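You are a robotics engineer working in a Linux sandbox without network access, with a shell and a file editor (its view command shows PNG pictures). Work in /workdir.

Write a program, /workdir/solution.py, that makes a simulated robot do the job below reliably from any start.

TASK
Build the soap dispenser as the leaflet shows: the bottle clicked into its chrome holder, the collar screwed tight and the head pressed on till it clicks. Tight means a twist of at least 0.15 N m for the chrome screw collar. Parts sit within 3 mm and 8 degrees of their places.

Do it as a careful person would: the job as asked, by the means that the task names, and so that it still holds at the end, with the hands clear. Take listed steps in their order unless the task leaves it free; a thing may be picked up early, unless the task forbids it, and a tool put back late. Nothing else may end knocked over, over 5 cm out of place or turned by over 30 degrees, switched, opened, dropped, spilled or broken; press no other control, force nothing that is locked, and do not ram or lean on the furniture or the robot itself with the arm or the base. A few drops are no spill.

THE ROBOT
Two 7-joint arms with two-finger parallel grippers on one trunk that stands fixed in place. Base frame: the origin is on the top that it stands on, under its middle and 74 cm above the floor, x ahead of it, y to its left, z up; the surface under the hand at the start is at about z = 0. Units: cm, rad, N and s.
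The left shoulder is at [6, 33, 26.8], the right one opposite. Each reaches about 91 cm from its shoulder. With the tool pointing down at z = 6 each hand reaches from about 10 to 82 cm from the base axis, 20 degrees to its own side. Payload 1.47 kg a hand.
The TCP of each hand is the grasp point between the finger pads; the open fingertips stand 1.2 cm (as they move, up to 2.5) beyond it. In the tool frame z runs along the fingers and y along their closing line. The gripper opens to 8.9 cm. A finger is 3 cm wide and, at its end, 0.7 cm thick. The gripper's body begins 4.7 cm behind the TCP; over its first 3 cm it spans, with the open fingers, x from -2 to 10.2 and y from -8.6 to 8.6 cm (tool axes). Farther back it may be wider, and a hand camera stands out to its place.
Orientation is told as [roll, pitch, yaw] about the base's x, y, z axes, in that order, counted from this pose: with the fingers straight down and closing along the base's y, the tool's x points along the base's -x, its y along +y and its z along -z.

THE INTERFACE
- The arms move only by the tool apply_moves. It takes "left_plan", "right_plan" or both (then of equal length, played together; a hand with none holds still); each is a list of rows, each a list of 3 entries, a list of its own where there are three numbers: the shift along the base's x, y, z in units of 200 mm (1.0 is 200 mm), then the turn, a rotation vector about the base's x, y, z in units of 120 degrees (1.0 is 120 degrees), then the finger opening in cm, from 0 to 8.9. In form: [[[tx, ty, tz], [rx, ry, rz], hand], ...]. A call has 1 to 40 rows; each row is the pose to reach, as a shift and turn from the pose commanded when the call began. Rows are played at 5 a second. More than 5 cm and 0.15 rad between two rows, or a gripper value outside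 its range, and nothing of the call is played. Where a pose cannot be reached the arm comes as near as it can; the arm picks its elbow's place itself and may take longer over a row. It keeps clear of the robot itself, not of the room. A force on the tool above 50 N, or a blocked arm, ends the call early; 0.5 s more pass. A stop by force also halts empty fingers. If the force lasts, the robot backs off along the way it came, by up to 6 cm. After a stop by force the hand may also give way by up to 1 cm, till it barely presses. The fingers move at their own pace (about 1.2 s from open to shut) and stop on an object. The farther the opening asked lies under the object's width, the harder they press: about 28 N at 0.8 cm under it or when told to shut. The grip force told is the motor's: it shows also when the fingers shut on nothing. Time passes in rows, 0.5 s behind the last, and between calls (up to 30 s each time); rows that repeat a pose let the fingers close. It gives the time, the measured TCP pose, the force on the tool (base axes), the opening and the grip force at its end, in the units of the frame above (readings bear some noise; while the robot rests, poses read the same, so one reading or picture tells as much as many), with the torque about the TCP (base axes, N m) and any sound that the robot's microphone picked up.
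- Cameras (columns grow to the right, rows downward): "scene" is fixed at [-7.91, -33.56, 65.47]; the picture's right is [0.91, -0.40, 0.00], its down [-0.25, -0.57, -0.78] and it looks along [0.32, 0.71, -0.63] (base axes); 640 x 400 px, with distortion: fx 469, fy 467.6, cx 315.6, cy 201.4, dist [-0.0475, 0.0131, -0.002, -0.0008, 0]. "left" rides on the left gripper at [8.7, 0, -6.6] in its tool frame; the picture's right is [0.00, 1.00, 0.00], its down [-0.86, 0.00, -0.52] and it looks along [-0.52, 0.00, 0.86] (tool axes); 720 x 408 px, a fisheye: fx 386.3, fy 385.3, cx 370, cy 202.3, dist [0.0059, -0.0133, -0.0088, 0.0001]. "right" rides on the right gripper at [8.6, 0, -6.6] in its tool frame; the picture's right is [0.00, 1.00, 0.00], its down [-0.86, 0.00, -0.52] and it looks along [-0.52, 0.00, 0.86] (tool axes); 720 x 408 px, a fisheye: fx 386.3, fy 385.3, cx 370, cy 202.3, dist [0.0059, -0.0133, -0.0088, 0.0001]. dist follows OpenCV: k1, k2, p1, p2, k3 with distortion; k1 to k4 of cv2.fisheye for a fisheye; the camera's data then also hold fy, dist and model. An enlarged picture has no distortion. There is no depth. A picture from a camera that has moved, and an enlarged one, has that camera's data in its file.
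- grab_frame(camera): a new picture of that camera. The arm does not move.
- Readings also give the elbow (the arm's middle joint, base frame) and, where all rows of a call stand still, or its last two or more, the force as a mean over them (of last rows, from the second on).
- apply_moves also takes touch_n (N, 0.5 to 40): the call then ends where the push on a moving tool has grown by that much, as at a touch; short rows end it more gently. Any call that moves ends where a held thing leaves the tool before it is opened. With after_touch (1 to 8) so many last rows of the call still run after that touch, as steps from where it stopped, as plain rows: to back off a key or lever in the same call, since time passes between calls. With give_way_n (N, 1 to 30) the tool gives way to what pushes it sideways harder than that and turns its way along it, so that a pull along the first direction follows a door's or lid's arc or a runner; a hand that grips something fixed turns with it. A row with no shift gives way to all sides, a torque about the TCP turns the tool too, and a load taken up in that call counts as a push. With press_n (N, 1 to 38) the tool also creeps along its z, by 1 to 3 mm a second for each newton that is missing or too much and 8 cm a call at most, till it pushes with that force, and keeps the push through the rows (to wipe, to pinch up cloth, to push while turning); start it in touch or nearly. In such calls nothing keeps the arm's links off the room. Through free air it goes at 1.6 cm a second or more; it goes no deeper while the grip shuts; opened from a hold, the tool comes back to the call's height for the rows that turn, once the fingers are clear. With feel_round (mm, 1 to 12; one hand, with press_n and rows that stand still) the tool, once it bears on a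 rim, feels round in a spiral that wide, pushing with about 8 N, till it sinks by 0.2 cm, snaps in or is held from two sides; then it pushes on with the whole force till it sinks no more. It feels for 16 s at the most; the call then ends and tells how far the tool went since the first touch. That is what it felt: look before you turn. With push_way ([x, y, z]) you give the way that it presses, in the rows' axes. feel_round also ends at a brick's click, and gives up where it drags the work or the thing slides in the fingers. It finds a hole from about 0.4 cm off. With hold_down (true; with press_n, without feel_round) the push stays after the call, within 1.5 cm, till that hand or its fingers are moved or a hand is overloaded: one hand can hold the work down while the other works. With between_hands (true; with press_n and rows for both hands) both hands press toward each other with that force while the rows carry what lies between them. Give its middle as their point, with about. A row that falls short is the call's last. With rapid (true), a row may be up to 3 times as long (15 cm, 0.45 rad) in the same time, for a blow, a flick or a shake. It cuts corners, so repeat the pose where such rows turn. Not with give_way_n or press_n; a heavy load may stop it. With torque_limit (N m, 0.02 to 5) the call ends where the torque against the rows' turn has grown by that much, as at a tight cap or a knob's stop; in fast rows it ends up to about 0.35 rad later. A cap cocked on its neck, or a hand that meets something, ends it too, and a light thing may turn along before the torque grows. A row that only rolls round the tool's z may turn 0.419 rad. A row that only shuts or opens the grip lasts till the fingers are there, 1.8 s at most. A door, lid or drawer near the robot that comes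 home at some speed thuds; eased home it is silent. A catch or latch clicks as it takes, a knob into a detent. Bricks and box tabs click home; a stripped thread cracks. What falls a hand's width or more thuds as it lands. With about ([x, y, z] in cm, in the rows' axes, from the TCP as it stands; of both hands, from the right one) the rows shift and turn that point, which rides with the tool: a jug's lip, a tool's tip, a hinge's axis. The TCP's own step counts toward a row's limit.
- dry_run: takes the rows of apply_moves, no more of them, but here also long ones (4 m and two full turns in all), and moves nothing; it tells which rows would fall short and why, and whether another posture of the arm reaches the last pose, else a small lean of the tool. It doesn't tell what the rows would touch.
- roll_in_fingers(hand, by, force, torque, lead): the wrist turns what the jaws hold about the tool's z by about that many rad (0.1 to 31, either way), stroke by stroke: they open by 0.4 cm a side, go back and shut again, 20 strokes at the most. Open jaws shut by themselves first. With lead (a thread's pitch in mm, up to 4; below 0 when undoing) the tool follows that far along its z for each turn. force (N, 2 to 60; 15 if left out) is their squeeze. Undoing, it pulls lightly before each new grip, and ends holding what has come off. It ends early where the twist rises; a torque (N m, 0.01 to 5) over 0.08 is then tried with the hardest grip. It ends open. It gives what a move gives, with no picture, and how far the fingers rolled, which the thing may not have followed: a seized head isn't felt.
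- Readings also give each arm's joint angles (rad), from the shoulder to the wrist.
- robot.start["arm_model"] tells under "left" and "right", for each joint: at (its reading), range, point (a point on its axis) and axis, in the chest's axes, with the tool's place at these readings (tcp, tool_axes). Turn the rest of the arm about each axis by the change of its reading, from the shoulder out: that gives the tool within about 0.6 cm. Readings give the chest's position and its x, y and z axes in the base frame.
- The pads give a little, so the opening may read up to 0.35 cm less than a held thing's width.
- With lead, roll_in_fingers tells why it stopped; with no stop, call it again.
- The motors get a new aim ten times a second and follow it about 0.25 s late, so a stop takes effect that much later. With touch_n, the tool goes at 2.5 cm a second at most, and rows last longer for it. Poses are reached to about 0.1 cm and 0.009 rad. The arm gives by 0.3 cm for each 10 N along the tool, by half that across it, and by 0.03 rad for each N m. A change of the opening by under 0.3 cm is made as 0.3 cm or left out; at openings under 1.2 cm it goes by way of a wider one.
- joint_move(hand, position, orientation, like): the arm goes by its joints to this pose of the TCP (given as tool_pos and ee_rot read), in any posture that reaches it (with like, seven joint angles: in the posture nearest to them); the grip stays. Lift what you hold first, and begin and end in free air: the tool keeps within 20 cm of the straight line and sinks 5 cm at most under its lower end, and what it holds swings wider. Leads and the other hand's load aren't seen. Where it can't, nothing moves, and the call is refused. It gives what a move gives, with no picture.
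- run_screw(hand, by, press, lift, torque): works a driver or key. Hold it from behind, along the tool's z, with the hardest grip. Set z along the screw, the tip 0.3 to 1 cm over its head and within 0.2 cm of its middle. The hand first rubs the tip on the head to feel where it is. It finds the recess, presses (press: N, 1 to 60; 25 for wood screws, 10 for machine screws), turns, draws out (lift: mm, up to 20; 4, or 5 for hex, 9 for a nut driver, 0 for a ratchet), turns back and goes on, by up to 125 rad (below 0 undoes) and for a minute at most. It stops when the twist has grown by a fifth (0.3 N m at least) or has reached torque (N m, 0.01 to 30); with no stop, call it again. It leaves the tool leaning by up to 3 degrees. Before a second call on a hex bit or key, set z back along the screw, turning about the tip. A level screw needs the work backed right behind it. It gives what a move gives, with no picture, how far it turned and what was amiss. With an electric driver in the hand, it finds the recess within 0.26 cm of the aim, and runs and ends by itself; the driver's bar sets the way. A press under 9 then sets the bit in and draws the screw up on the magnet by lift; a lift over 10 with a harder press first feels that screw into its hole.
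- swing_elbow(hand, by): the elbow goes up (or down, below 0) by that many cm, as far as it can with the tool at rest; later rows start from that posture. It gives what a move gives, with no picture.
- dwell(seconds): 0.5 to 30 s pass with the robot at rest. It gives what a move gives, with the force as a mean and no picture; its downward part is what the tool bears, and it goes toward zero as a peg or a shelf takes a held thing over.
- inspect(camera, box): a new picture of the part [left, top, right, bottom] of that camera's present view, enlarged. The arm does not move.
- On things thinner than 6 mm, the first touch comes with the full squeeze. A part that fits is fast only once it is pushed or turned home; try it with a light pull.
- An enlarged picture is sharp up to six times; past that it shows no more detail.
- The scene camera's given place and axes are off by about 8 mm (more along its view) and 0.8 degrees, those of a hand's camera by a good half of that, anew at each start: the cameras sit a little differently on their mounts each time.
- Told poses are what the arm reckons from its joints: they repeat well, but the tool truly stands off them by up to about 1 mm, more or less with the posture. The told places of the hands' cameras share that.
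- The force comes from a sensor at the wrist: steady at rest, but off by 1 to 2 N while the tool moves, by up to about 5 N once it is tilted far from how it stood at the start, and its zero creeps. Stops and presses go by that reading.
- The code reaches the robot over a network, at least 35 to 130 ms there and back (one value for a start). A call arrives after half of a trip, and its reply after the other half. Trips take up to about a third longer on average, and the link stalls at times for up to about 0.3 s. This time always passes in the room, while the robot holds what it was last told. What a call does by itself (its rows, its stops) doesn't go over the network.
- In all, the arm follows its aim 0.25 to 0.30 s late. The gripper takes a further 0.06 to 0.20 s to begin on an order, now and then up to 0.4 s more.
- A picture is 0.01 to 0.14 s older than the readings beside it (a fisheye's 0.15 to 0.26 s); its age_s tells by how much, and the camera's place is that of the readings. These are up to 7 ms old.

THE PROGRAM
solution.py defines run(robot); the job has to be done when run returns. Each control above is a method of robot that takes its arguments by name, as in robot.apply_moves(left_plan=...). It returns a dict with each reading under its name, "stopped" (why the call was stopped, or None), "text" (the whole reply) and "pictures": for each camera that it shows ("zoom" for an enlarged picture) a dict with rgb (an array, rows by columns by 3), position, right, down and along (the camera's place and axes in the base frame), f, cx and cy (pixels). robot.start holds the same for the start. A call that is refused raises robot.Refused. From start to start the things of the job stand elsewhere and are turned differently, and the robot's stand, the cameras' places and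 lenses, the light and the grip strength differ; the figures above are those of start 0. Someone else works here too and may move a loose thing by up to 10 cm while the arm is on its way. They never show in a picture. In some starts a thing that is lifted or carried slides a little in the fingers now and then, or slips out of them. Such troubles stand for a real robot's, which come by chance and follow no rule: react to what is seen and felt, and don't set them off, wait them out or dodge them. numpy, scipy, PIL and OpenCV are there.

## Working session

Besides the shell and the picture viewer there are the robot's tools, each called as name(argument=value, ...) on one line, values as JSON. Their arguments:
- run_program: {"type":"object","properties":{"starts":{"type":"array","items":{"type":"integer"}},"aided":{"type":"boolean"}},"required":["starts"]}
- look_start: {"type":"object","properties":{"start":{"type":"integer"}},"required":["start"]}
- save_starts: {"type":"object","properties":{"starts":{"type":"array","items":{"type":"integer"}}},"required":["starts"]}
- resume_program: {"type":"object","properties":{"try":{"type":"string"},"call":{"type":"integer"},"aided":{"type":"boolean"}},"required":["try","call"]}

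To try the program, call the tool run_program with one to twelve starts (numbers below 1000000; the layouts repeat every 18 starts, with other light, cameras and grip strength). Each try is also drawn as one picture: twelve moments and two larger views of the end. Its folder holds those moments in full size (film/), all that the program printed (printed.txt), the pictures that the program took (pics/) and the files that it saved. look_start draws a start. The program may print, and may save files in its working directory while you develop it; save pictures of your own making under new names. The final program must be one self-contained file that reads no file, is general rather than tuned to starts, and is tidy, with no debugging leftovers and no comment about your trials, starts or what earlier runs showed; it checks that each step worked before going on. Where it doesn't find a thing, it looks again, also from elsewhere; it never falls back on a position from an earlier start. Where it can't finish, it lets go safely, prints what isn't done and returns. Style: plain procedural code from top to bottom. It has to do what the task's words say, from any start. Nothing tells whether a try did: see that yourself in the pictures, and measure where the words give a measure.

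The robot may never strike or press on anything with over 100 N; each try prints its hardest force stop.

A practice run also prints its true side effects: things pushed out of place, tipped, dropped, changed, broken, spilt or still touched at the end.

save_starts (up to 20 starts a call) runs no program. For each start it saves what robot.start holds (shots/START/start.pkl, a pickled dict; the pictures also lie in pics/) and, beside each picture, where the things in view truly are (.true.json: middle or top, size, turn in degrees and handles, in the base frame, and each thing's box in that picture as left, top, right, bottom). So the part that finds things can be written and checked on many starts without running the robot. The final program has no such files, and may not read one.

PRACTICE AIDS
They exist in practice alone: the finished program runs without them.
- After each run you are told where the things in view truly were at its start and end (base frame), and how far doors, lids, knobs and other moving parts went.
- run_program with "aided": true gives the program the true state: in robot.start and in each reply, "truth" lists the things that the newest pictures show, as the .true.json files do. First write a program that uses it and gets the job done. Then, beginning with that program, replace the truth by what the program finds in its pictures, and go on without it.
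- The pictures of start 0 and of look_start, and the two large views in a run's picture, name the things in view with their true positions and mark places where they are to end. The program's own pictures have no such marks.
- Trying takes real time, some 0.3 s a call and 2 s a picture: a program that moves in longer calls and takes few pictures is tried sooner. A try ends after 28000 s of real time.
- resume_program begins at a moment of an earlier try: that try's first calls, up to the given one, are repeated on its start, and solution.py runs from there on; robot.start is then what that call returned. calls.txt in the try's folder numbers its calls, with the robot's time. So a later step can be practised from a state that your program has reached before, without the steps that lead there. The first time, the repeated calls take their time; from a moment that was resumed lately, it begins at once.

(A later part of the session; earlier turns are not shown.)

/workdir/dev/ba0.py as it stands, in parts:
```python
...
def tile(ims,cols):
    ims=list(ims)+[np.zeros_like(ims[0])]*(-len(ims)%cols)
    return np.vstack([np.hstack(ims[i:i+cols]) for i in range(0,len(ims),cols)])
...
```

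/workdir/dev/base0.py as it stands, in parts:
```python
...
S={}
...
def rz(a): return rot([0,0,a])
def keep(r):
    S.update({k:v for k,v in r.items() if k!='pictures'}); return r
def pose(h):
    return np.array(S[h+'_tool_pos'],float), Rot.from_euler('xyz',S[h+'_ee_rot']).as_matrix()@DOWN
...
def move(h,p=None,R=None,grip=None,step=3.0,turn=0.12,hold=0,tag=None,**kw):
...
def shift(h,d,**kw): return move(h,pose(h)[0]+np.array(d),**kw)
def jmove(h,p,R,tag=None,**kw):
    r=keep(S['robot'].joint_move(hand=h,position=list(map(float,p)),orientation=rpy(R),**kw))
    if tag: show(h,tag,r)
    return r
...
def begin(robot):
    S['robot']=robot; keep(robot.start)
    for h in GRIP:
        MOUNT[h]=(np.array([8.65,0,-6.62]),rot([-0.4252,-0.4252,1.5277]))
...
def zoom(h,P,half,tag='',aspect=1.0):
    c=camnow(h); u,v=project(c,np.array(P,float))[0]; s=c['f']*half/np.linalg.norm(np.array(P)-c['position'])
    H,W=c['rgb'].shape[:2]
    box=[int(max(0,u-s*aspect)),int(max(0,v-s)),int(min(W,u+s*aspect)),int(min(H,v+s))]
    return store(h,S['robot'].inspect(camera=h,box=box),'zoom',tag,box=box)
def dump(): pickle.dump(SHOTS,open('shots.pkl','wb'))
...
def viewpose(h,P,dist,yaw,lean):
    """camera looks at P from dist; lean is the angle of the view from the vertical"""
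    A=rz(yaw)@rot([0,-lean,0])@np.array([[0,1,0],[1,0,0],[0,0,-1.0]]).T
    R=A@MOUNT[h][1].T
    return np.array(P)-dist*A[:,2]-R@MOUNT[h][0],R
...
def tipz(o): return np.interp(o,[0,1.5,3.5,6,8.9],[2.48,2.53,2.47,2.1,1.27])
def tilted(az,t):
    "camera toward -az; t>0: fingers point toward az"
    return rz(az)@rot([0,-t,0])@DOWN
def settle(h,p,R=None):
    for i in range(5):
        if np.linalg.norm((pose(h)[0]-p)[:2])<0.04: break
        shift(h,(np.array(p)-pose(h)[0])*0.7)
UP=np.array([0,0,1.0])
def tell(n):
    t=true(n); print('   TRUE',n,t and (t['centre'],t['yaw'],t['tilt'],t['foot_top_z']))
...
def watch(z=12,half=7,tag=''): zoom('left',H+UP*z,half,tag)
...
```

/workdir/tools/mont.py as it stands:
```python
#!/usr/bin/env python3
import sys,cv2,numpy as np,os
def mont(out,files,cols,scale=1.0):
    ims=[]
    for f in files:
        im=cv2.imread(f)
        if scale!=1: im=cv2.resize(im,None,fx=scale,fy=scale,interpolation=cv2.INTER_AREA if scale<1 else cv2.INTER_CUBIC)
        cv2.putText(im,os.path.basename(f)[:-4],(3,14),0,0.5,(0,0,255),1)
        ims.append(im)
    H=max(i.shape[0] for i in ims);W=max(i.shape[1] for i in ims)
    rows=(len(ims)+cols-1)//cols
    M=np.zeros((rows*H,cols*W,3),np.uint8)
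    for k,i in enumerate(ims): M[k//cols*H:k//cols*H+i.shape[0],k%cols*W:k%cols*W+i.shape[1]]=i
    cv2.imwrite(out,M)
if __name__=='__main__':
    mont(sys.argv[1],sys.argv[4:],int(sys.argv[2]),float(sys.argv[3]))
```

```bash
cd /workdir; cat dev/vis0.py; cat dev/geo0.py; cat dev/ba0.py
```

```text
import numpy as np, cv2
from scipy.spatial.transform import Rotation as Rot
DOWN=np.diag([-1.0,1.0,-1.0])
def rot(v): return Rot.from_rotvec(v).as_matrix()
def unit(v): return v/(np.linalg.norm(v,axis=-1,keepdims=True)+1e-12)
def frame(p=(0,0,0),R=np.eye(3)):
    T=np.eye(4);T[:3,:3]=R;T[:3,3]=p;return T
def put(T,P): return P@T[:3,:3].T+T[:3,3]
inv=np.linalg.inv
def loft(levels,n=40,at=np.eye(4)):
    """levels: (r,z) or (hx,hy,rc,z), counter-clockwise in the r-z plane"""
    a=(np.arange(n)+.5)*2*np.pi/n;c,s=np.cos(a),np.sin(a);G=[]
    for l in levels:
        hx,hy,rc,z=l if len(l)==4 else (l[0],l[0],l[0],l[1])
        G.append(np.c_[np.sign(c)*(hx-rc)+rc*c,np.sign(s)*(hy-rc)+rc*s,np.full(n,z)])
    return put(at,np.array(G))
def shape(grids,step=0.15,like=None):
    Q=[];E=[]
    for G in grids:
        H=np.roll(G,-1,1)
        q=np.stack([G[:-1],H[:-1],H[1:],G[1:]],2)
        N=unit(np.cross(q[:,:,2]-q[:,:,0],q[:,:,3]-q[:,:,1]))
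        Q.append(np.concatenate([q,N[:,:,None]],2).reshape(-1,5,3))
        E.append(np.stack([G[:-1],H[:-1],N,np.roll(N,1,0)],2).reshape(-1,4,3))
        E.append(np.stack([G[:-1],G[1:],N,np.roll(N,1,1)],2).reshape(-1,4,3))
    Q=np.vstack(Q);E=np.vstack(E)
    L=np.linalg.norm(E[:,1]-E[:,0],axis=1)
    cnt=np.ceil(L/step-0.02).astype(int) if like is None else like['cnt']
    i=np.repeat(np.arange(len(E)),cnt);t=(np.arange(len(i))-np.repeat(np.cumsum(cnt)-cnt,cnt)+.5)/cnt[i]
    e=E[i]
    return dict(cnt=cnt,Q=Q[:,:4],QN=Q[:,4],P=e[:,0]+t[:,None]*(e[:,1]-e[:,0]),T=unit(e[:,1]-e[:,0]),N1=e[:,2],N2=e[:,3],sharp=(e[:,2]*e[:,3]).sum(1)<0.88,W=L[i]/cnt[i])
def hidden(sh,c,P):
    front=((c-sh['Q'][:,0])*sh['QN']).sum(1)>0
    Q=sh['Q'][front]-c;N=sh['QN'][front];D=(P-c).astype(np.float32)
    hit=D@N.T.astype(np.float32)<((Q[:,0]*N).sum(1)-0.01).astype(np.float32)
    for k in range(4): hit&=D@np.cross(Q[:,k],Q[:,(k+1)%4]).T.astype(np.float32)<=0
    return hit.any(1)
def visible(sh,c):
    D=c-sh['P'];a=(D*sh['N1']).sum(1)>0;b=(D*sh['N2']).sum(1)>0
    i=np.nonzero((a!=b)|(sh['sharp']&a))[0]
    return i[~hidden(sh,c,sh['P'][i])]
def pix(pic,P): return P[...,:2]/P[...,2:]*pic['f']+[pic['cx'],pic['cy']]
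def prep(pic,sig=0.8):
    I=cv2.GaussianBlur(np.log(pic['rgb'].astype(np.float32)+25),(0,0),sig)
    pic['gx']=cv2.Sobel(I,-1,1,0,scale=1/8);pic['gy']=cv2.Sobel(I,-1,0,1,scale=1/8)
def sample(I,uv):
    return cv2.remap(I,uv[...,0].astype(np.float32),uv[...,1].astype(np.float32),cv2.INTER_LINEAR)
def match(pic,uv,n,reach,weak=0.012):
    s=np.arange(-int(reach)-1,int(reach)+2)
    X=uv[:,None]+s[None,:,None]*n[:,None]
    gx,gy=sample(pic['gx'],X),sample(pic['gy'],X)
    nx,ny=n[:,0,None,None],n[:,1,None,None]
    g=np.linalg.norm(gx*nx+gy*ny,axis=2);h=np.linalg.norm(gy*nx-gx*ny,axis=2)
    m=g[:,1:-1];peak=(m>=g[:,:-2])&(m>g[:,2:])&(m>2*h[:,1:-1])
    w=peak*m**2/(m**2+weak**2)
    k=(w*m**0.3*np.exp(-(s[1:-1]/reach)**2*1.5)).argmax(1);r=np.arange(len(k))
    a,b,c=g[r,k],g[r,k+1],g[r,k+2]
    return s[k+1]+np.clip(0.5*(a-c)/(a-2*b+c-1e-9),-.5,.5),w[r,k]
def edges2d(pic,sh,T,i):
    P=put(T,sh['P'][i]);uv=pix(pic,P);t=unit(pix(pic,P+0.01*sh['T'][i]@T[:3,:3].T)-uv)
    return uv,np.c_[-t[:,1],t[:,0]]
from vis0 import *
PAR=dict(
 seal=dict(R=1.9,zf=0.6,Rs=1.4,Ri=1.15,Rc=1.28,zc=0.78),
 collar=dict(R=2.28,z1=2.37,R2=2.13,z2=2.53,Rb=0.85,z3=3.32,R3=0.78,Rh=0.55),
 head=dict(Rs=0.85,z1=2.5,R=1.56,z2=2.65,R2=1.42,y1=2.5,n1=1.85,y2=3.8,n2=1.63,y3=4.73,n3=1.06,Rn=0.25,Rt=.25),
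 chamber=dict(Rt=0.25,z1=5.6,Rb=1.1,z2=6.3,z3=10.7,Rf=1.7,Rc=1.0,Ri=0.85),
 piston=dict(z1=1.6,z2=1.7,R2=0.72,Rr=0.49,z3=5.8,Rt=0.4,z4=6.65,R4=0.3),
 ball=dict(R=0.55),
 spring=dict(R=0.8,Ri=0.66),
 bottle=dict(h0=2.6,z0=0.3,rc=1.3,z1=8.6,z2=9.7,Rn=1.9,Ri=1.55),
 holder=dict(hb=3.78,rb=1.9,zb=0.45,ho=3.5,ro=1.8,z1=3.05,z2=3.85,hi=3.0,ri=1.3,ht=3.36,hc=3.18,z3=4.0,zc=3.8,tx=5.85,ty=1.17,tz=0.25,sx=4.9,sr=0.45,sz=0.52,px=3.27,pr=0.17),
 fingers=dict(gap=0.0,px=1.4,pt=0.2,bx=1.5,bt=0.7,tip=0.0,ptip=0.1,rc=0.3,prc=0.3,len=4.0),
)
def box(x0,x1,y0,y1,z0,z1):
    hx,hy=(x1-x0)/2,(y1-y0)/2
    return loft([(0,z0),(hx,hy,0,z0),(hx,hy,0,z1),(0,z1)],4,frame([x0+hx,y0+hy,0]))
def pipe(pts,rs,n=16):
    pts=np.array(pts,float);d=unit(np.gradient(pts,axis=0));G=[]
    for p,t,r in zip(pts,d,rs):
        G.append(loft([(r,0)],n,frame(p,np.c_[[1,0,0],np.cross(t,[1,0,0]),t]))[0])
    return np.array([np.tile(pts[0],(n,1))]+G+[np.tile(pts[-1],(n,1))])
def grids(name,p):
    g=type('P',(),p)
    if name=='seal': return [loft([(g.Ri,0),(g.Rs,0),(g.Rs,g.zf),(g.R,g.zf),(g.R,.9),(g.Rc,.9),(g.Ri,g.zc),(g.Ri,0)])]
    if name=='collar': return [loft([(0,0),(g.R,0),(g.R,g.z1),(g.R2,g.z2),(g.Rb,g.z2),(g.Rb,g.z3),(g.R3,3.4),(g.Rh,3.4),(g.Rh,1.9),(0,1.9)])]
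    if name=='head': return [loft([(0,0),(g.Rs,0),(g.Rs,g.z1),(g.R,g.z1),(g.R,g.z2),(g.R2,2.8),(0,2.8)]),pipe([(0,-.5,2.0),(0,-g.y1,g.n1),(0,-g.y2,g.n2),(0,-g.y3,g.n3)],np.linspace(g.Rn,g.Rt,4))]
    if name=='chamber': return [loft([(0,0),(g.Rt,0),(g.Rt,g.z1),(g.Rb,g.z2),(g.Rb,g.z3),(g.Rf,g.z3),(g.Rf,11),(g.Rc,11),(g.Ri,10.87),(g.Ri,6.5),(0,6)])]
    if name=='piston': return [loft([(0,1),(.8,1),(.8,g.z1),(g.R2,g.z2),(g.Rr,g.z2),(g.Rr,g.z3),(g.Rt,g.z3),(g.Rt,g.z4),(g.R4,6.8),(0,6.8)])]
    if name=='ball': return [loft([(g.R*np.sin(a),.55-g.R*np.cos(a)) for a in np.linspace(0,np.pi,17)],32)]
    if name=='spring': return [loft([(g.Ri,0),(g.R,0),(g.R,2.6),(g.Ri,2.6),(g.Ri,0)])]
    if name=='bottle': return [loft([(0,0),(g.h0,g.h0,g.rc-.3,0),(2.9,2.9,g.rc,g.z0),(2.9,2.9,g.rc,g.z1),(g.Rn,g.z2),(g.Rn,11.4),(g.Ri,11.4),(g.Ri,9),(0,9)])]
    if name.startswith('fingers'):
        o=float(name[7:]);tip=np.interp(o,[0,1.5,3.5,6,8.9],[2.45,2.5,2.4,2.05,1.2])+g.tip;G=[]
        for s in(-1,1):
            at=frame([0,s*(o/2+g.gap),tip-g.len/2],rot([-s*np.pi/2,0,0]));L=g.len/2
            G.append(loft([(0,0),(g.px,L-g.ptip,g.prc,0),(g.px,L-g.ptip,g.prc,g.pt),(g.bx,L,g.rc,g.pt),(g.bx,L,g.rc,g.bt),(0,g.bt)],24,at))
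        return G
    if name=='holder':
        sq=lambda h,r,z:(h,h,r,z)
        G=[loft([(0,0),sq(g.hb,g.rb,0),sq(g.hb,g.rb,g.zb-.15),sq(g.hb-.15,g.rb-.15,g.zb),(0,g.zb)]),
           loft([sq(g.hi,g.ri,g.z1),sq(g.ho,g.ro,g.z1),sq(g.ho,g.ro,g.z2),sq(g.ht,g.ro+g.ht-g.ho,g.z3),sq(g.hc,g.ri+g.hc-g.hi,g.z3),sq(g.hi,g.ri,g.zc),sq(g.hi,g.ri,g.z1)]),
           box(-g.tx,g.tx,-g.ty,g.ty,0,g.tz)]
        for s in(-1,1):
            G.append(loft([(0,0),(g.sr,0),(g.sr,g.sz),(0,g.sz)],20,frame([s*g.sx,0,0])))
            for q in([s*g.px,0,0],[0,s*g.px,0]): G.append(loft([(0,0.2),(g.pr,0.2),(g.pr,3.6),(0,3.6)],16,frame(q)))
        return G
HEIGHT=dict(seal=.9,collar=3.4,head=2.8,chamber=11,piston=6.8,ball=1.1,spring=2.6,bottle=11.4)
import pickle,sys,copy
from geo0 import *
np.set_printoptions(precision=4,suppress=True,linewidth=200)
M0=frame([8.65,0,-6.62],rot([-0.4252,-0.4252,1.5277]))
def delta(x): return frame(x[:3],rot(x[3:6]))
def toolT(s,mode):
    h=s['hand'];st=s['state']
    if mode=='cam': return frame(s['position'],Rot.from_matrix(np.c_[s['right'],s['down'],s['along']]).as_matrix())@inv(M0)
    return frame(st[h+'_tool_pos'],Rot.from_euler('xyz',st[h+'_ee_rot']).as_matrix()@DOWN)
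class BA:
    """variables: dict key->value; obs: (shot,name,instance)"""
    def __init__(s,obs,poses,mode='cam'):
        s.obs=obs;s.poses=poses;s.mode=mode;s.x={};s.sig={};s.par=copy.deepcopy(PAR)
        for k,(sh,n,inst) in enumerate(obs):
            if 'gx' not in sh: prep(sh)
            s.add(('m',sh['hand']),[.5]*3+[.01]*3+[.01]);s.add(('j',id(sh)),[.02]*3+[.0007]*3)
    def add(s,k,sig): s.x[k]=np.zeros(len(sig));s.sig[k]=np.array(sig,float)
    def shp(s,n,x,like=None):
        p=s.par[n];d=x.get(('g',n),np.zeros(len(p)))
        return shape(grids(n,{k:v+e for (k,v),e in zip(p.items(),d)}),like=like)
    def rel(s,o,x):
        sh,n,inst=o;m=x[('m',sh['hand'])]
        O=s.poses[inst];d=x.get(('p',inst),np.zeros(6));O=frame(O[:3,3]+d[:3],rot(d[3:])@O[:3,:3])
        C=M0@delta(m)
        if not inst.startswith('@'): C=toolT(sh,s.mode)@delta(x[('j',id(sh))])@C
        return dict(sh,f=sh['f']*(1+m[6]),cx=sh['cx']-.5,cy=sh['cy']-.5),inv(C)@O
    def step(s,reach_cm,verbose=False):
        keys=list(s.x);off=dict(zip(keys,np.cumsum([0]+[len(s.x[k]) for k in keys])));N=sum(len(v) for v in s.x.values())
        sig=np.hstack([s.sig[k] for k in keys]);H=np.diag(1/sig**2);b=-np.hstack([s.x[k] for k in keys])/sig**2
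        SH={};DS={}
        for o in s.obs:
            sh,n,inst=o
            if n not in SH:
                SH[n]=s.shp(n,s.x)
                if ('g',n) in s.x:
                    DS[n]=[s.shp(n,{('g',n):s.x[('g',n)]+1e-4*e},SH[n]) for e in np.eye(len(s.x[('g',n)]))]
            m=SH[n];pic,T=s.rel(o,s.x);i=visible(m,inv(T)[:3,3]);i=i[put(T,m['P'][i])[:,2]>1];uv,nn=edges2d(pic,m,T,i)
            ok=((uv>3)&(uv<716)).all(1);i,uv,nn=i[ok],uv[ok],nn[ok]
            if len(i)<5: continue
            z=put(T,m['P'][i])[:,2].mean();reach=max(2.0,reach_cm*pic['f']/z)
            d,w=match(pic,uv,nn,reach);w0=w;w=w/(1+(d/(0.4*reach))**2)/(0.5*reach)**2/4
            if verbose: print(n,sh['hand'][0],'inl %.2f'%np.mean(w0*(abs(d)<1.5)),s.x[('j',id(sh))])
            J=np.zeros((len(i),N))
            for k in (('m',sh['hand']),('j',id(sh)),('p',inst)):
                if k not in s.x: continue
                for a,e in enumerate(np.eye(len(s.x[k]))):
                    x=dict(s.x);x[k]=x[k]+1e-5*e;p2,T2=s.rel(o,x)
                    J[:,off[k]+a]=((pix(p2,put(T2,m['P'][i]))-uv)*nn).sum(1)/1e-5
            for a,m2 in enumerate(DS.get(n,[])): J[:,off[('g',n)]+a]=((pix(pic,put(T,m2['P'][i]))-uv)*nn).sum(1)/1e-4
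            H+=J.T@(J*w[:,None]);b+=J.T@(w*d)
        dx=np.linalg.solve(H,b);sd=np.sqrt(np.diag(inv(H)));s.sd={}
        for k in keys: s.x[k]=s.x[k]+dx[off[k]:off[k]+len(s.x[k])];s.sd[k]=sd[off[k]:off[k]+len(s.x[k])]
    def draw(s,o,size=400):
        sh,n,inst=o;m=s.shp(n,s.x);pic,T=s.rel(o,s.x);i=visible(m,inv(T)[:3,3]);uv,nn=edges2d(pic,m,T,i)
        uv=uv[((uv>0)&(uv<720)).all(1)]
        c=(uv.max(0)+uv.min(0))/2;r=(uv.max(0)-uv.min(0)).max()*.6;k=size/2/r
        im=cv2.warpAffine(sh['rgb'][:,:,::-1],np.array([[k,0,size/2-k*c[0]],[0,k,size/2-k*c[1]]]),(size,size),flags=cv2.INTER_CUBIC)
        for p in (uv-c)*k+size/2: cv2.circle(im,tuple(np.round(p*16).astype(int)),8,(0,0,255),-1,cv2.LINE_AA,4)
        return im
    def report(s):
        for k,v in s.x.items():
            if k[0]=='m': print(k,v,'+-',s.sd[k])
            if k[0]=='p': print(k,s.poses[k[1]][:3,3]+v[:3],v[3:])
            if k[0]=='g': print(' %s=dict(%s),'%(k[1],','.join('%s=%.3f'%(a,b+e) for (a,b),e in zip(s.par[k[1]].items(),v))))
def tile(ims,cols):
    ims=list(ims)+[np.zeros_like(ims[0])]*(-len(ims)%cols)
    return np.vstack([np.hstack(ims[i:i+cols]) for i in range(0,len(ims),cols)])
def rz(a): return rot([0,0,np.radians(a)])
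```

```bash
cd /workdir; ls shots/15 shots/15/pics runs/012_start15 runs/012_start15/pics; python -c "
import pickle,json
s=pickle.load(open('shots/15/start.pkl','rb'))
print({k:v for k,v in s.items() if k not in('pictures','text')})
"; cat shots/15/pics/*scene*.true.json | python -c "
import json,sys
d=json.load(sys.stdin)
for t in (d if isinstance(d,list) else d['things']): print(t)
"; tail -30 runs/012_start15/calls.txt | cut -c1-200
```

```text
runs/012_start15:
calls.txt
film
film.png
pics
printed.txt
shots.pkl
solution.py

runs/012_start15/pics:
072_zoom.json
072_zoom.png
076_zoom.json
076_zoom.png
079_zoom.json
079_zoom.png
081_zoom.json
081_zoom.png
083_zoom.json
083_zoom.png
095_zoom.json
095_zoom.png
096_zoom.json
096_zoom.png
097_zoom.json
097_zoom.png
098_zoom.json
098_zoom.png

shots/15:
pics
start.pkl

shots/15/pics:
000_left.json
000_left.png
000_left.true.json
000_right.json
000_right.png
000_right.true.json
000_scene.json
000_scene.png
000_scene.true.json
{'stopped': None, 't': 0.0, 'left_tool_pos': [46.26, -2.36, 35.1], 'left_ee_rot': [-0.002, 0.0, 0.0], 'left_force': [0.0, 0.0, 0.0], 'left_moment': [0.0, 0.0, 0.0], 'left_opening': 8.87, 'left_gripper_force': 0.0, 'left_joint angles': [0.552, 0.215, 0.199, 1.428, -0.042, 1.503, -2.393], 'left_elbow': [15.01, 26.19, 54.29], 'right_tool_pos': [37.26, -54.7, 35.47], 'right_ee_rot': [-0.001, 0.0, 0.0], 'right_force': [0.0, 0.0, 0.0], 'right_moment': [0.0, 0.0, 0.0], 'right_opening': 8.87, 'right_gripper_force': 0.1, 'right_joint angles': [-0.941, -0.342, 0.272, 2.007, 0.091, 1.466, 2.447], 'right_elbow': [4.19, -28.1, 56.08], 'chest position': [0.01, -0.02, 26.81], 'chest axes': [[1.0, 0.0, 0.0], [0.0, 1.0, 0.0], [0.0, 0.0, 1.0]], 'arm_model': {'left': {'at': [0.55187, 0.21398, 0.19879, 1.42803, -0.04171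, 1.50238, -2.39197], 'range': [[-3.05433, 3.05433], [-2.02458, 2.05949], [-3.05433, 3.05433], [-0.05236, 3.15905], [-3.05433, 3.05433], [-1.65806, 3.10669], [-3.05433, 3.05433]], 'point': [[6.0, 33.0, 0.0], [6.0, 33.0, 0.0], [11.3, 29.74, 28.64], [15.04, 26.22, 27.54], [40.66, 2.84, 32.98], [40.66, 2.84, 32.98], [46.24, -2.35, 23.29]], 'axis': [[0.0, 0.0, -1.0], [0.5243, 0.8515, 0.0], [-0.1808, 0.1113, -0.9772], [0.6783, 0.7336, -0.0419], [-0.7307, 0.6794, 0.0669], [0.6809, 0.7324, -0.0002], [-0.0008, 0.0011, 1.0]], 'slides': [False, False, False, False, False, False, False], 'tcp': [46.25, -2.37, 8.31], 'tool_axes': [[-1.0, -0.0006, -0.0008], [-0.0006, 1.0, -0.0011], [0.0008, -0.0011, -1.0]]}, 'right': {'at': [-0.94143, -0.34243, 0.27175, 2.0073, 0.09111, 1.46538, 2.4473], 'range': [[-3.05433, 3.05433], [-2.02458, 2.05949], [-3.05433, 3.05433], [-0.05236, 3.15905], [-3.05433, 3.05433], [-1.65806, 3.10669], [-3.05433, 3.05433]], 'point': [[6.0, -33.0, 0.0], [6.0, -33.0, 0.0], [0.21, -25.05, 27.6], [4.15, -28.07, 29.3], [31.4, -49.84, 33.37], [31.4, -49.84, 33.37], [37.24, -54.71, 23.67]], 'axis': [[0.0, 0.0, 1.0], [0.8084, 0.5886, 0.0], [-0.1976, 0.2714, 0.942], [0.6299, 0.7714, -0.0901], [0.7642, -0.6364, -0.1052], [0.6399, 0.7684, 0.0004], [0.0002, 0.0003, -1.0]], 'slides': [False, False, False, False, False, False, False], 'tcp': [37.25, -54.7, 8.69], 'tool_axes': [[-1.0, 0.0001, -0.0002], [0.0001, 1.0, 0.0003], [0.0002, 0.0003, -1.0]]}}}
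{'name': 'blue neck seal', 'centre': [30.5, -6.0, 0.5], 'size': [3.8, 3.8, 0.9], 'yaw': -176.0, 'tilt': 0, 'foot_top_z': [0.0, 0.9], 'box': [284, 279, 302, 296]}
{'name': 'white pump chamber', 'centre': [49.7, -42.4, 1.0], 'size': [3.4, 3.2, 11.0], 'yaw': -34.0, 'tilt': 83, 'foot_top_z': [-1.3, 3.2], 'box': [339, 148, 380, 162]}
{'name': 'steel valve ball', 'centre': [27.6, -33.7, 2.5], 'size': [1.1, 1.1, 1.1], 'yaw': -84.0, 'tilt': 0, 'foot_top_z': [1.9, 3.0]}
{'name': 'steel pump spring', 'centre': [15.8, -31.1, 1.3], 'size': [1.6, 1.6, 2.6], 'yaw': -63.0, 'tilt': 0, 'foot_top_z': [0.0, 2.6], 'box': [418, 264, 427, 275]}
{'name': 'green pump piston', 'centre': [32.5, -35.9, 4.2], 'size': [1.6, 1.6, 6.8], 'yaw': -84.0, 'tilt': 0, 'foot_top_z': [0.8, 7.6], 'box': [383, 194, 391, 212]}
{'name': 'frosted square bottle', 'centre': [14.6, -10.1, 2.9], 'size': [5.8, 5.8, 11.4], 'yaw': -178.0, 'tilt': 90, 'foot_top_z': [0.0, 5.8], 'box': [325, 303, 387, 349]}
{'name': 'chrome screw collar', 'centre': [48.5, -11.2, 1.7], 'size': [4.6, 4.6, 3.4], 'yaw': -8.0, 'tilt': 0, 'foot_top_z': [0.0, 3.4], 'box': [256, 210, 276, 231]}
{'name': 'chrome pump head', 'centre': [44.8, -25.7, 1.4], 'size': [3.1, 6.5, 2.8], 'yaw': -121.0, 'tilt': 0, 'foot_top_z': [0.0, 2.8], 'box': [315, 186, 328, 210]}
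{'name': 'leaflet', 'centre': [64.0, -8.2, 13.3], 'size': [42.0, 19.3, 26.5], 'yaw': -86.0, 'tilt': 0, 'foot_top_z': [0.0, 26.5], 'box': [124, 59, 307, 263]}
{'name': 'wash bag', 'centre': [48.4, -71.8, 6.3], 'size': [23.2, 9.8, 12.6], 'yaw': 6.0, 'tilt': 0, 'foot_top_z': [0.0, 12.6], 'box': [403, 66, 482, 135]}
{'name': 'pump parts board', 'centre': [30.8, -40.3, 4.4], 'size': [19.0, 9.0, 8.8], 'yaw': -84.0, 'tilt': 0, 'foot_top_z': [0.0, 8.8], 'box': [364, 163, 440, 242]}
48 71.2 s inspect
49 71.3 s inspect
50 74.0 s apply_moves
51 74.0 s inspect
52 76.0 s apply_moves
53 77.9 s apply_moves
54 78.8 s apply_moves
55 78.9 s inspect
56 79.9 s dwell
57 80.9 s apply_moves
58 82.5 s joint_move
59 82.5 s inspect
60 84.4 s joint_move
61 84.5 s inspect
62 86.1 s joint_move
63 86.1 s inspect
64 87.6 s joint_move
65 87.6 s inspect
66 89.0 s joint_move
67 90.0 s joint_move
68 91.8 s apply_moves
69 94.6 s apply_moves
70 97.4 s apply_moves
71 98.4 s apply_moves
72 100.5 s joint_move
73 104.9 s joint_move
74 104.9 s inspect
75 105.0 s inspect
76 105.0 s inspect
77 105.1 s inspect
```

View /workdir/runs/012_start15/film.png

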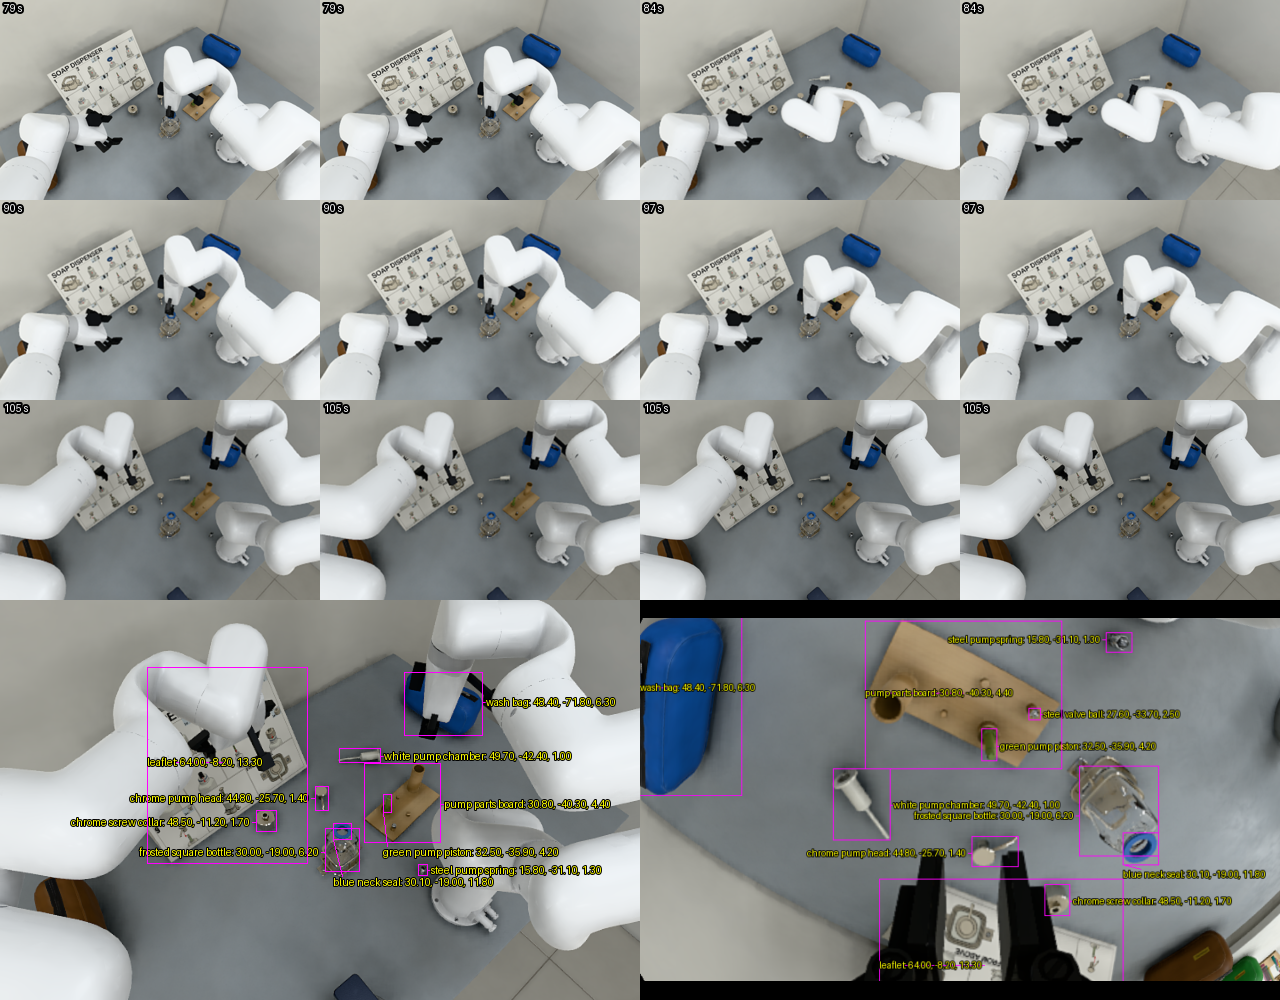

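```bash
cd /workdir; cat > dev/kin0.py <<'EOF'
def chain(h,Q):
    m=S['arm_model'][h];A=np.array(m['axis']);A/=np.linalg.norm(A,axis=1)[:,None];P=np.array(m['point'])+[0,0,26.8]
    n=len(Q);R=np.tile(np.eye(3),(n,1,1));t=np.zeros((n,3));ax=[];pt=[]
    for j in range(7):
        ax.append(R@A[j]);pt.append(R@P[j]+t)
        R=R@Rot.from_rotvec(np.outer(Q[:,j]-m['at'][j],A[j])).as_matrix();t=pt[-1]-R@P[j]
    return R@(np.array(m['tcp'])+[0,0,26.8])+t,R@np.array(m['tool_axes']).T,np.stack(pt,1),np.stack(ax,1)
def ik(h,p,R,Q,it=60):
    lo,hi=np.array(S['arm_model'][h]['range']).T;Q=Q.copy()
    for i in range(it):
        t,M,pt,ax=chain(h,Q)
        e=np.c_[(p-t)/25,Rot.from_matrix(R@M.transpose(0,2,1)).as_rotvec()]
        J=np.concatenate([np.cross(ax,t[:,None]-pt)/25,ax],2)
        d=(J@np.linalg.solve(J.transpose(0,2,1)@J+0.003*np.eye(6),e[...,None]))[...,0]
        Q=np.clip(Q+d/np.maximum(1,abs(d).max(1)/0.5)[:,None],lo+.05,hi-.05)
    return Q,np.linalg.norm(e,axis=1)
def solve(h,p,R,n=40):
    rng=np.random.default_rng(0);s=1 if h=='right' else -1
    Q=np.tile([s*np.arctan2(p[1]+33*s,p[0]-6),0,0,1.5,0,1.3,0],(n,1))+rng.normal(size=(n,7))*[.4,.3,.4,.3,.6,.3,2]
    Q,e=ik(h,p,R,Q);Q=Q[e<1e-3]
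    if not len(Q): return None
    return Q[np.argmin(Q[:,2]**2+.3*Q[:,4]**2+.1*Q[:,6]**2)]
EOF
cat > /tmp/t.py <<'EOF'
exec(open('dev/base0.py').read());exec(open('dev/kin0.py').read())
np.set_printoptions(precision=2,suppress=True,linewidth=200)
S.update(pickle.load(open('shots/15/start.pkl','rb')))
for h in('left','right'):
    print(chain(h,np.array([S[h+'_joint angles']]))[:2],S[h+'_tool_pos'])
    print(chain(h,np.zeros((1,7))))
tip=np.array([52.77,-37.9,0.28]); az=np.radians(235.7); el=np.radians(7.3); a=rz(az)@[np.cos(el),0,np.sin(el)]
n=rz(az)@[-np.sin(el),0,np.cos(el)]
for thd in (25,45):
    th=np.radians(thd)
    R=tilted(az,-(th-el)); 
    d=(0.3+0.15+1.3*np.tan(th)+1.5/np.cos(th)); c=tip+a*(11-d)
    g=c-R[:,2]*(tipz(2.2)-0.7)
    O=np.c_[n,np.cross(a,n),a]; Rr=O.T@R; pr=O.T@(g-tip)
    print(Rr,pr, solve('right',g,R))
    for y in range(0,360,30):
        O=rz(np.radians(y)); R=O@Rr; g=H+UP*(12.2+0.3-11)+O@pr
        for h in('right','left'):
            print(thd,y,h,R[:,2],solve(h,g,R),solve(h,g+UP*14,R))
EOF
python /tmp/t.py
```

```text
(array([[46.24, -2.37, 35.05]]), array([[[-1.,  0., -0.],
        [ 0.,  1.,  0.],
        [ 0.,  0., -1.]]])) [46.26, -2.36, 35.1]
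(array([[ -4.12,  33.  , 115.02]]), array([[[-1.,  0.,  0.],
        [-0., -1., -0.],
        [ 0., -0.,  1.]]]), array([[[  6.  ,  33.  ,  26.8 ],
        [  6.  ,  33.  ,  26.8 ],
        [  6.  ,  33.  ,  56.11],
        [ 11.25,  33.  ,  56.1 ],
        [  3.49,  33.  ,  90.34],
        [  3.49,  33.  ,  90.34],
        [ -4.12,  33.  , 100.04]]]), array([[[ 0.,  0., -1.],
        [ 0.,  1.,  0.],
        [ 0., -0., -1.],
        [ 0.,  1.,  0.],
        [ 0., -0., -1.],
        [-0.,  1., -0.],
        [-0.,  0., -1.]]]))
(array([[ 37.26, -54.68,  35.48]]), array([[[-1., -0., -0.],
        [-0.,  1.,  0.],
        [ 0.,  0., -1.]]])) [37.26, -54.7, 35.47]
(array([[ -4.09, -33.01, 115.03]]), array([[[-1., -0.,  0.],
        [ 0., -1., -0.],
        [ 0., -0.,  1.]]]), array([[[  6.  , -33.  ,  26.8 ],
        [  6.  , -33.  ,  26.8 ],
        [  6.  , -33.  ,  56.1 ],
        [ 11.25, -33.  ,  56.1 ],
        [  3.51, -33.  ,  90.35],
        [  3.51, -33.  ,  90.35],
        [ -4.1 , -33.01, 100.05]]]), array([[[ 0.,  0.,  1.],
        [ 0.,  1.,  0.],
        [ 0.,  0.,  1.],
        [ 0.,  1.,  0.],
        [ 0., -0.,  1.],
        [-0.,  1.,  0.],
        [ 0., -0.,  1.]]]))
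[[ 0.42 -0.   -0.91]
 [-0.   -1.   -0.  ]
 [-0.91 -0.   -0.42]] [1.64 0.   9.05] [-0.48  0.25  0.12  2.41  0.61  0.49 -1.87]
25 0 right [-0.91 -0.   -0.42] [0.26 0.52 0.02 1.95 0.25 1.79 0.18] [0.23 0.29 0.03 1.84 0.27 2.11 0.27]
25 0 left [-0.91 -0.   -0.42] None None
25 30 right [-0.78 -0.45 -0.42] [ 0.52  0.57  0.01  1.85 -0.    1.85  0.01] [ 0.53  0.35 -0.01  1.74  0.    2.18  0.  ]
25 30 left [-0.78 -0.45 -0.42] [0.66 0.78 0.11 1.57 0.99 1.43 0.79] [0.65 0.56 0.1  1.53 1.   1.58 0.99]
25 60 right [-0.45 -0.78 -0.42] [ 0.79  0.52 -0.02  1.94 -0.25  1.79 -0.18] [ 0.79  0.29  0.01  1.84 -0.27  2.11 -0.25]
25 60 left [-0.45 -0.78 -0.42] [0.7  0.48 0.1  2.07 1.5  1.03 0.67] [0.74 0.18 0.05 2.08 1.37 1.1  0.99]
25 90 right [-0.   -0.91 -0.42] [ 1.01  0.39 -0.    2.17 -0.5   1.64 -0.3 ] [ 1.02  0.12  0.02  2.09 -0.52  1.96 -0.45]
25 90 left [-0.   -0.91 -0.42] [ 1.06  0.69 -0.29  2.29 -0.85 -1.14 -2.86] [ 0.57  0.27  0.17  2.31 -1.18 -0.78 -2.58]
25 120 right [ 0.45 -0.78 -0.42] [ 1.26  0.19 -0.04  2.49 -0.77  1.45 -0.36] [ 1.25 -0.16  0.02  2.43 -0.75  1.77 -0.62]
25 120 left [ 0.45 -0.78 -0.42] [ 1.04  0.62  0.2   2.49  0.22 -1.11  3.  ] [ 1.03  0.11  0.24  2.57  0.33 -0.69  2.95]
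25 150 right [ 0.78 -0.45 -0.42] [ 1.38 -0.08 -0.01  2.85 -1.11  1.28 -0.37] [ 1.36 -0.59  0.08  2.81 -0.96  1.56 -0.85]
25 150 left [ 0.78 -0.45 -0.42] [ 1.45  0.35 -0.08  2.27 -1.98  0.82 -0.52] [ 1.42  0.02 -0.07  2.28 -1.71  0.74 -0.95]
25 180 right [ 0.91 -0.   -0.42] [-0.11 -1.04  2.22  2.89  2.6  -0.26  2.69] [ 0.49 -0.74  1.13  2.91  2.35 -0.69  2.17]
25 180 left [ 0.91 -0.   -0.42] [ 1.65  0.57 -0.15  1.93 -1.28  1.14 -0.72] [ 1.58  0.3  -0.05  1.92 -1.22  1.27 -0.99]
25 210 right [ 0.78  0.45 -0.42] None None
25 210 left [ 0.78  0.45 -0.42] [ 1.59  0.91 -0.09  1.32 -0.88  1.61 -0.8 ] [ 1.59  0.72 -0.07  1.27 -0.92  1.77 -0.99]
25 240 right [ 0.45  0.78 -0.42] [ 1.19 -0.98 -2.32  2.95 -2.37 -0.28 -3.  ] None
25 240 left [ 0.45  0.78 -0.42] None None
25 270 right [ 0.    0.91 -0.42] [-0.21 -0.09 -0.11  2.86  1.11  1.27  0.37] [-0.25 -0.6  -0.14  2.82  0.95  1.53  0.87]
25 270 left [ 0.    0.91 -0.42] None None
25 300 right [-0.45  0.78 -0.42] [-0.16  0.18 -0.01  2.5   0.78  1.45  0.35] [-0.13 -0.17 -0.08  2.43  0.75  1.76  0.63]
25 300 left [-0.45  0.78 -0.42] None None
25 330 right [-0.78  0.45 -0.42] [0.01 0.38 0.03 2.18 0.5  1.63 0.3 ] [ 0.02  0.11 -0.    2.1   0.52  1.95  0.46]
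25 330 left [-0.78  0.45 -0.42] None None
[[ 0.71  0.   -0.71]
 [-0.   -1.   -0.  ]
 [-0.71 -0.   -0.71]] [ 1.28 -0.    8.41] [-0.64  0.33  0.15  2.36  1.07  0.71 -2.4 ]
45 0 right [-0.71 -0.   -0.71] [0.28 0.23 0.04 2.23 0.22 1.45 0.21] [0.29 0.01 0.02 2.06 0.22 1.83 0.28]
45 0 left [-0.71 -0.   -0.71] [0.81 0.94 0.11 1.11 0.5  1.63 0.79] [0.82 0.85 0.08 0.87 0.56 1.91 0.95]
45 30 right [-0.61 -0.35 -0.71] [ 0.54  0.27 -0.01  2.16  0.    1.5  -0.  ] [ 0.54  0.07 -0.01  1.98  0.    1.88  0.  ]
45 30 left [-0.61 -0.35 -0.71] [0.77 0.62 0.1  1.68 0.79 1.17 0.93] [0.76 0.44 0.09 1.57 0.74 1.39 1.13]
45 60 right [-0.35 -0.61 -0.71] [ 0.74  0.23 -0.01  2.22 -0.22  1.45 -0.2 ] [ 0.75  0.01  0.    2.05 -0.22  1.83 -0.27]
45 60 left [-0.35 -0.61 -0.71] [0.83 0.4  0.1  2.06 1.19 0.73 1.02] [0.88 0.15 0.01 2.01 0.97 0.92 1.35]
45 90 right [-0.   -0.71 -0.71] [ 0.88  0.11  0.04  2.4  -0.46  1.33 -0.38] [ 1.   -0.14 -0.05  2.24 -0.43  1.71 -0.53]
45 90 left [-0.   -0.71 -0.71] [ 1.19  0.3  -0.08  2.2   1.84  0.35  0.97] [ 1.16 -0.01 -0.05  2.26  1.12  0.36  1.7 ]
45 120 right [ 0.35 -0.61 -0.71] [ 1.08 -0.09 -0.01  2.65 -0.72  1.17 -0.53] [ 1.1  -0.4   0.02  2.5  -0.62  1.55 -0.8 ]
45 120 left [ 0.35 -0.61 -0.71] [ 1.11  0.38  0.15  2.44  0.39 -0.49  2.9 ] [ 1.   -0.02  0.05  2.38 -0.75 -0.   -2.39]
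45 150 right [ 0.61 -0.35 -0.71] [ 1.   -0.38  0.1   2.95 -1.02  0.93 -0.74] [ 1.11 -0.78  0.08  2.8  -0.75  1.32 -1.19]
45 150 left [ 0.61 -0.35 -0.71] [ 1.36  0.32 -0.14  2.18 -1.56  0.44 -1.01] [ 1.23  0.02  0.03  2.2  -1.09  0.56 -1.55]
45 180 right [ 0.71 -0.   -0.71] None [ 0.95 -1.35  0.07  3.11 -0.67  1.01 -1.9 ]
45 180 left [ 0.71 -0.   -0.71] [ 1.46  0.46 -0.08  1.95 -1.04  0.89 -0.99] [ 1.46  0.24 -0.05  1.88 -0.89  1.09 -1.26]
45 210 right [ 0.61  0.35 -0.71] None None
45 210 left [ 0.61  0.35 -0.71] [ 1.45  0.72 -0.03  1.5  -0.72  1.34 -0.87] [ 1.46  0.56 -0.02  1.37 -0.7   1.57 -1.05]
45 240 right [ 0.35  0.61 -0.71] [ 1.64 -1.97 -1.31  3.1   1.42 -1.3   0.52] [-0.02 -1.35  0.03  3.1   0.8   1.09  1.82]
45 240 left [ 0.35  0.61 -0.71] [ 1.41  1.1  -0.08  0.8  -0.44  1.83 -0.73] None
45 270 right [ 0.    0.71 -0.71] [-0.01 -0.39 -0.03  2.95  1.04  0.95  0.73] [-0.   -0.8  -0.12  2.81  0.73  1.29  1.22]
45 270 left [ 0.    0.71 -0.71] None None
45 300 right [-0.35  0.61 -0.71] [-0.02 -0.09  0.01  2.66  0.73  1.16  0.54] [-0.07 -0.4   0.    2.5   0.63  1.55  0.8 ]
45 300 left [-0.35  0.61 -0.71] None None
45 330 right [-0.61  0.35 -0.71] [ 0.15  0.11 -0.01  2.4   0.46  1.33  0.38] [ 0.14 -0.14 -0.04  2.24  0.43  1.71  0.54]
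45 330 left [-0.61  0.35 -0.71] None None
```

```bash
cd /workdir; cat >> dev/kin0.py <<'EOF'
def go(h,p,R,tag=None):
    q=solve(h,np.array(p,float),R)
    return jmove(h,p,R,tag=tag,like=[float(v) for v in q])
EOF
cat > dev/e8.py <<'EOF'
def run(robot):
    begin(robot); h='right'; keep(robot.dwell(seconds=0.5))
    if 'arm_model' not in S: S['arm_model']=AM
    go('left',*viewpose('left',H+UP*12,22,np.radians(-70),np.radians(60)))
    tip=np.array([52.77,-37.9,0.28]); az=np.radians(235.7); el=np.radians(7.3); a=rz(az)@[np.cos(el),0,np.sin(el)]
    n=rz(az)@[-np.sin(el),0,np.cos(el)]
    th=np.radians(30)
    R=tilted(az,-(th-el)); 
    d=(0.3+0.15+1.3*np.tan(th)+1.5/np.cos(th)); c=tip+a*(11-d)
    g=c-R[:,2]*(tipz(2.2)-0.7)
    go(h,g+UP*12,R,tag='pre'); move(h,grip=5); move(h,g); settle(h,g); move(h,grip=1.4,tag='grip'); 
    O=np.c_[n,np.cross(a,n),a]; p,R=pose(h); Rr=O.T@R; pr=O.T@(p-tip); pr[1]=0
    shift(h,UP*24,tag='lift'); zoom(h,c+UP*24-a*3,7); tell('chamber')
    O=rz(np.radians(30)); R=O@Rr; g=H+UP*(12.2+0.3-11)+O@pr
    go(h,g+UP*16,R,tag='over'); watch(18,10); zoom(h,H+UP*18,9); tell('chamber')
    move(h,g+UP*5.5); settle(h,g+UP*5.5); watch(14,5); zoom(h,H+UP*13,5); tell('chamber')
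    shift(h,-UP*2.6,step=0.1,touch_n=3,tag='touch'); watch(14,5); tell('chamber')
    move(h,grip=2.8,tag='open'); watch(14,5); tell('chamber')
    move(h,grip=5,tag='open'); shift(h,-R[:,2]*6); watch(14,5); tell('chamber')
    R=tilted(0.6,0); go(h,H+UP*24,R); move(h,H+UP*16,grip=2.0,hold=3,touch_n=4,tag='down')
    shift(h,-UP*1.5,step=0.1,touch_n=3,tag='touch'); watch(14,5); tell('chamber')
    for f in (8,25):
        move(h,hold=6,press_n=f,tag='press %d'%f); watch(14,5); tell('chamber')
    shift(h,UP*5)
    # ball
    c=np.array([27.62,-33.7,2.45]); g=c+UP*(2.53-0.45); R=tilted(-0.2,0)
    move(h,[*g[:2],20],R,grip=3); move(h,g); settle(h,g); zoom(h,c,2); move(h,grip=0.8,tag='grip'); shift(h,UP*15); zoom(h,c+UP*15,2); tell('ball')
    g=H+UP*(12.5+2.53+0.1); move(h,g+UP*4); move(h,g); settle(h,g); zoom(h,H+UP*12.7,2.5); move(h,grip=1.7,tag='open'); shift(h,UP*5); watch(10,5); tell('ball')
    # spring
    c=np.array([15.8,-31.1,0]); g=c+UP*(2.53+1.4)
    for az in np.arange(-3,3.1,0.5): print(az,solve(h,g,tilted(az,0)))
    dump()
EOF
python - <<'EOF' > dev/am.py
import pickle
print('AM=',pickle.load(open('/workdir/shots/15/start.pkl','rb'))['arm_model'])
EOF
cat dev/base0.py dev/am.py dev/kin0.py dev/e8.py > solution.py
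```

```text
(no output)
```

resume_program(try="012_start15", call=77, aided=true)

```text
start 15: the program ran to its end; ended at 175 s after 54 calls; force stops 0; side effects: none; picture: runs/013_start15/film.png
truly, at the start (base frame, cm): blue neck seal middle [30.5, -6.0, 0.5], turned -176.0 degrees; white pump chamber middle [49.7, -42.4, 1.0], turned -34.0 degrees; steel valve ball middle [27.6, -33.7, 2.5], turned -84.0 degrees; steel pump spring middle [15.8, -31.1, 1.3], turned -63.0 degrees; green pump piston middle [32.5, -35.9, 4.2], turned -84.0 degrees; frosted square bottle middle [14.6, -10.1, 2.9], turned -178.0 degrees; chrome screw collar middle [48.5, -11.2, 1.7], turned -8.0 degrees; chrome pump head middle [44.8, -25.7, 1.4], turned -121.0 degrees; leaflet middle [64.0, -8.2, 13.3], turned -86.0 degrees; wash bag middle [48.4, -71.8, 6.3], turned 6.0 degrees; pump parts board middle [30.8, -40.3, 4.4], turned -84.0 degrees
truly, at the end (base frame, cm): blue neck seal middle [30.1, -18.9, 11.8], turned -177.0 degrees; white pump chamber middle [30.1, -18.9, 7.0], turned -44.0 degrees; steel pump spring middle [15.8, -31.1, 1.3], turned -63.0 degrees; green pump piston middle [32.5, -35.9, 4.2], turned -84.0 degrees; frosted square bottle middle [30.1, -18.9, 6.2], turned 0.0 degrees; chrome screw collar middle [48.5, -11.2, 1.7], turned -8.0 degrees; chrome pump head middle [44.8, -25.7, 1.4], turned -121.0 degrees; pump parts board middle [30.8, -40.4, 4.4], turned -84.0 degrees; leaflet middle [64.0, -8.2, 13.3], turned -86.0 degrees
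pre [47.89, -45.06, 14.97] F [-0.1, 0.0, 0.1] M [0.02, -0.01, 0.01] o 1.96 0.1 {'t': 118.3}
grip [47.9, -45.17, 2.97] F [-0.3, 0.0, 0.1] M [0.04, -0.06, 0.0] o 2.2 27.4 {'t': 127.2}
lift [47.84, -45.14, 27.02] F [0.4, 0.0, -0.2] M [0.02, 0.03, 0.04] o 2.2 27.3 {'t': 129.4}
   TRUE chamber ([49.7, -42.4, 25.0], -35.0, 83, [22.7, 27.3])
over [31.38, -18.23, 26.53] F [0.2, -0.1, 0.3] M [0.04, -0.03, 0.01] o 2.2 27.1 {'t': 132.4}
   TRUE chamber ([30.0, -19.0, 23.0], -61.0, 0, [17.5, 28.5])
   TRUE chamber ([30.1, -19.0, 12.5], -61.0, 0, [7.0, 18.0])
touch [31.42, -18.22, 14.77] F [0.5, -0.1, 0.9] M [0.05, 0.0, -0.01] o 2.2 27.4 {'stopped': 'stopped in row 15 (right hand): TOUCH', 't': 141.5}
   TRUE chamber ([30.1, -19.0, 11.3], -61.0, 0, [5.8, 16.8])
open [31.42, -18.22, 14.78] F [0.6, 0.0, 0.7] M [0.04, 0.02, 0.0] o 2.79 0.1 {'t': 142.7}
   TRUE chamber ([30.2, -18.8, 10.4], -40.0, 9, [4.7, 16.2])
open [31.42, -18.22, 14.78] F [0.3, -0.3, 0.4] M [0.06, -0.01, -0.02] o 5.0 0.0 {'t': 144.2}
   TRUE chamber ([30.0, -19.0, 7.0], -47.0, 0, [1.5, 12.5])
down [30.02, -19.02, 16.01] F [-0.2, -0.6, 0.3] M [0.11, -0.03, 0.01] o 1.99 0.0 {'t': 153.7}
touch [30.09, -18.95, 15.02] F [-0.2, -0.4, 0.7] M [0.08, 0.01, 0.02] o 1.99 0.0 {'stopped': 'stopped in row 13 (right hand): TOUCH', 't': 156.8}
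   TRUE chamber ([30.0, -19.0, 7.0], -47.0, 0, [1.5, 12.5])
press 8 [30.11, -18.92, 15.01] F [-0.1, -2.6, 8.3] M [0.03, 0.08, 0.02] o 1.99 0.3 {'t': 158.8}
   TRUE chamber ([30.1, -19.0, 7.0], -47.0, 0, [1.5, 12.5])
press 25 [30.28, -18.86, 14.98] F [-5.7, -3.8, 24.9] M [0.02, 0.22, 0.04] o 2.07 2.2 {'t': 160.9}
   TRUE chamber ([30.2, -18.9, 7.0], -47.0, 0, [1.5, 12.5])
grip [27.64, -33.69, 4.51] F [0.1, 0.1, 0.1] M [0.0, 0.03, 0.03] o 1.08 18.3 {'t': 169.0}
   TRUE ball ([27.5, -33.7, 17.5], -84.0, 1, [16.9, 18.0])
open [29.99, -19.05, 15.1] F [0.4, -0.3, 0.0] M [0.08, 0.05, 0.02] o 1.63 0.1 {'t': 174.2}
   TRUE ball ([30.1, -18.9, 8.7], -51.0, 89, [8.0, 9.5])
-3.0 None
-2.5 None
-2.0 None
-1.5 None
-1.0 None
-0.5 None
0.0 None
0.5 None
1.0 None
1.5 None
2.0 None
2.5 None
3.0 None
```

```bash
cd /workdir; python tools/mont.py pics/m.png 5 0.42 runs/013_start15/pics/*.png; ls runs/013_start15/pics/*.png | wc -l; tail -3 runs/013_start15/calls.txt
```

```text
16
129 174.2 s apply_moves
130 175.2 s apply_moves
131 175.3 s inspect
```

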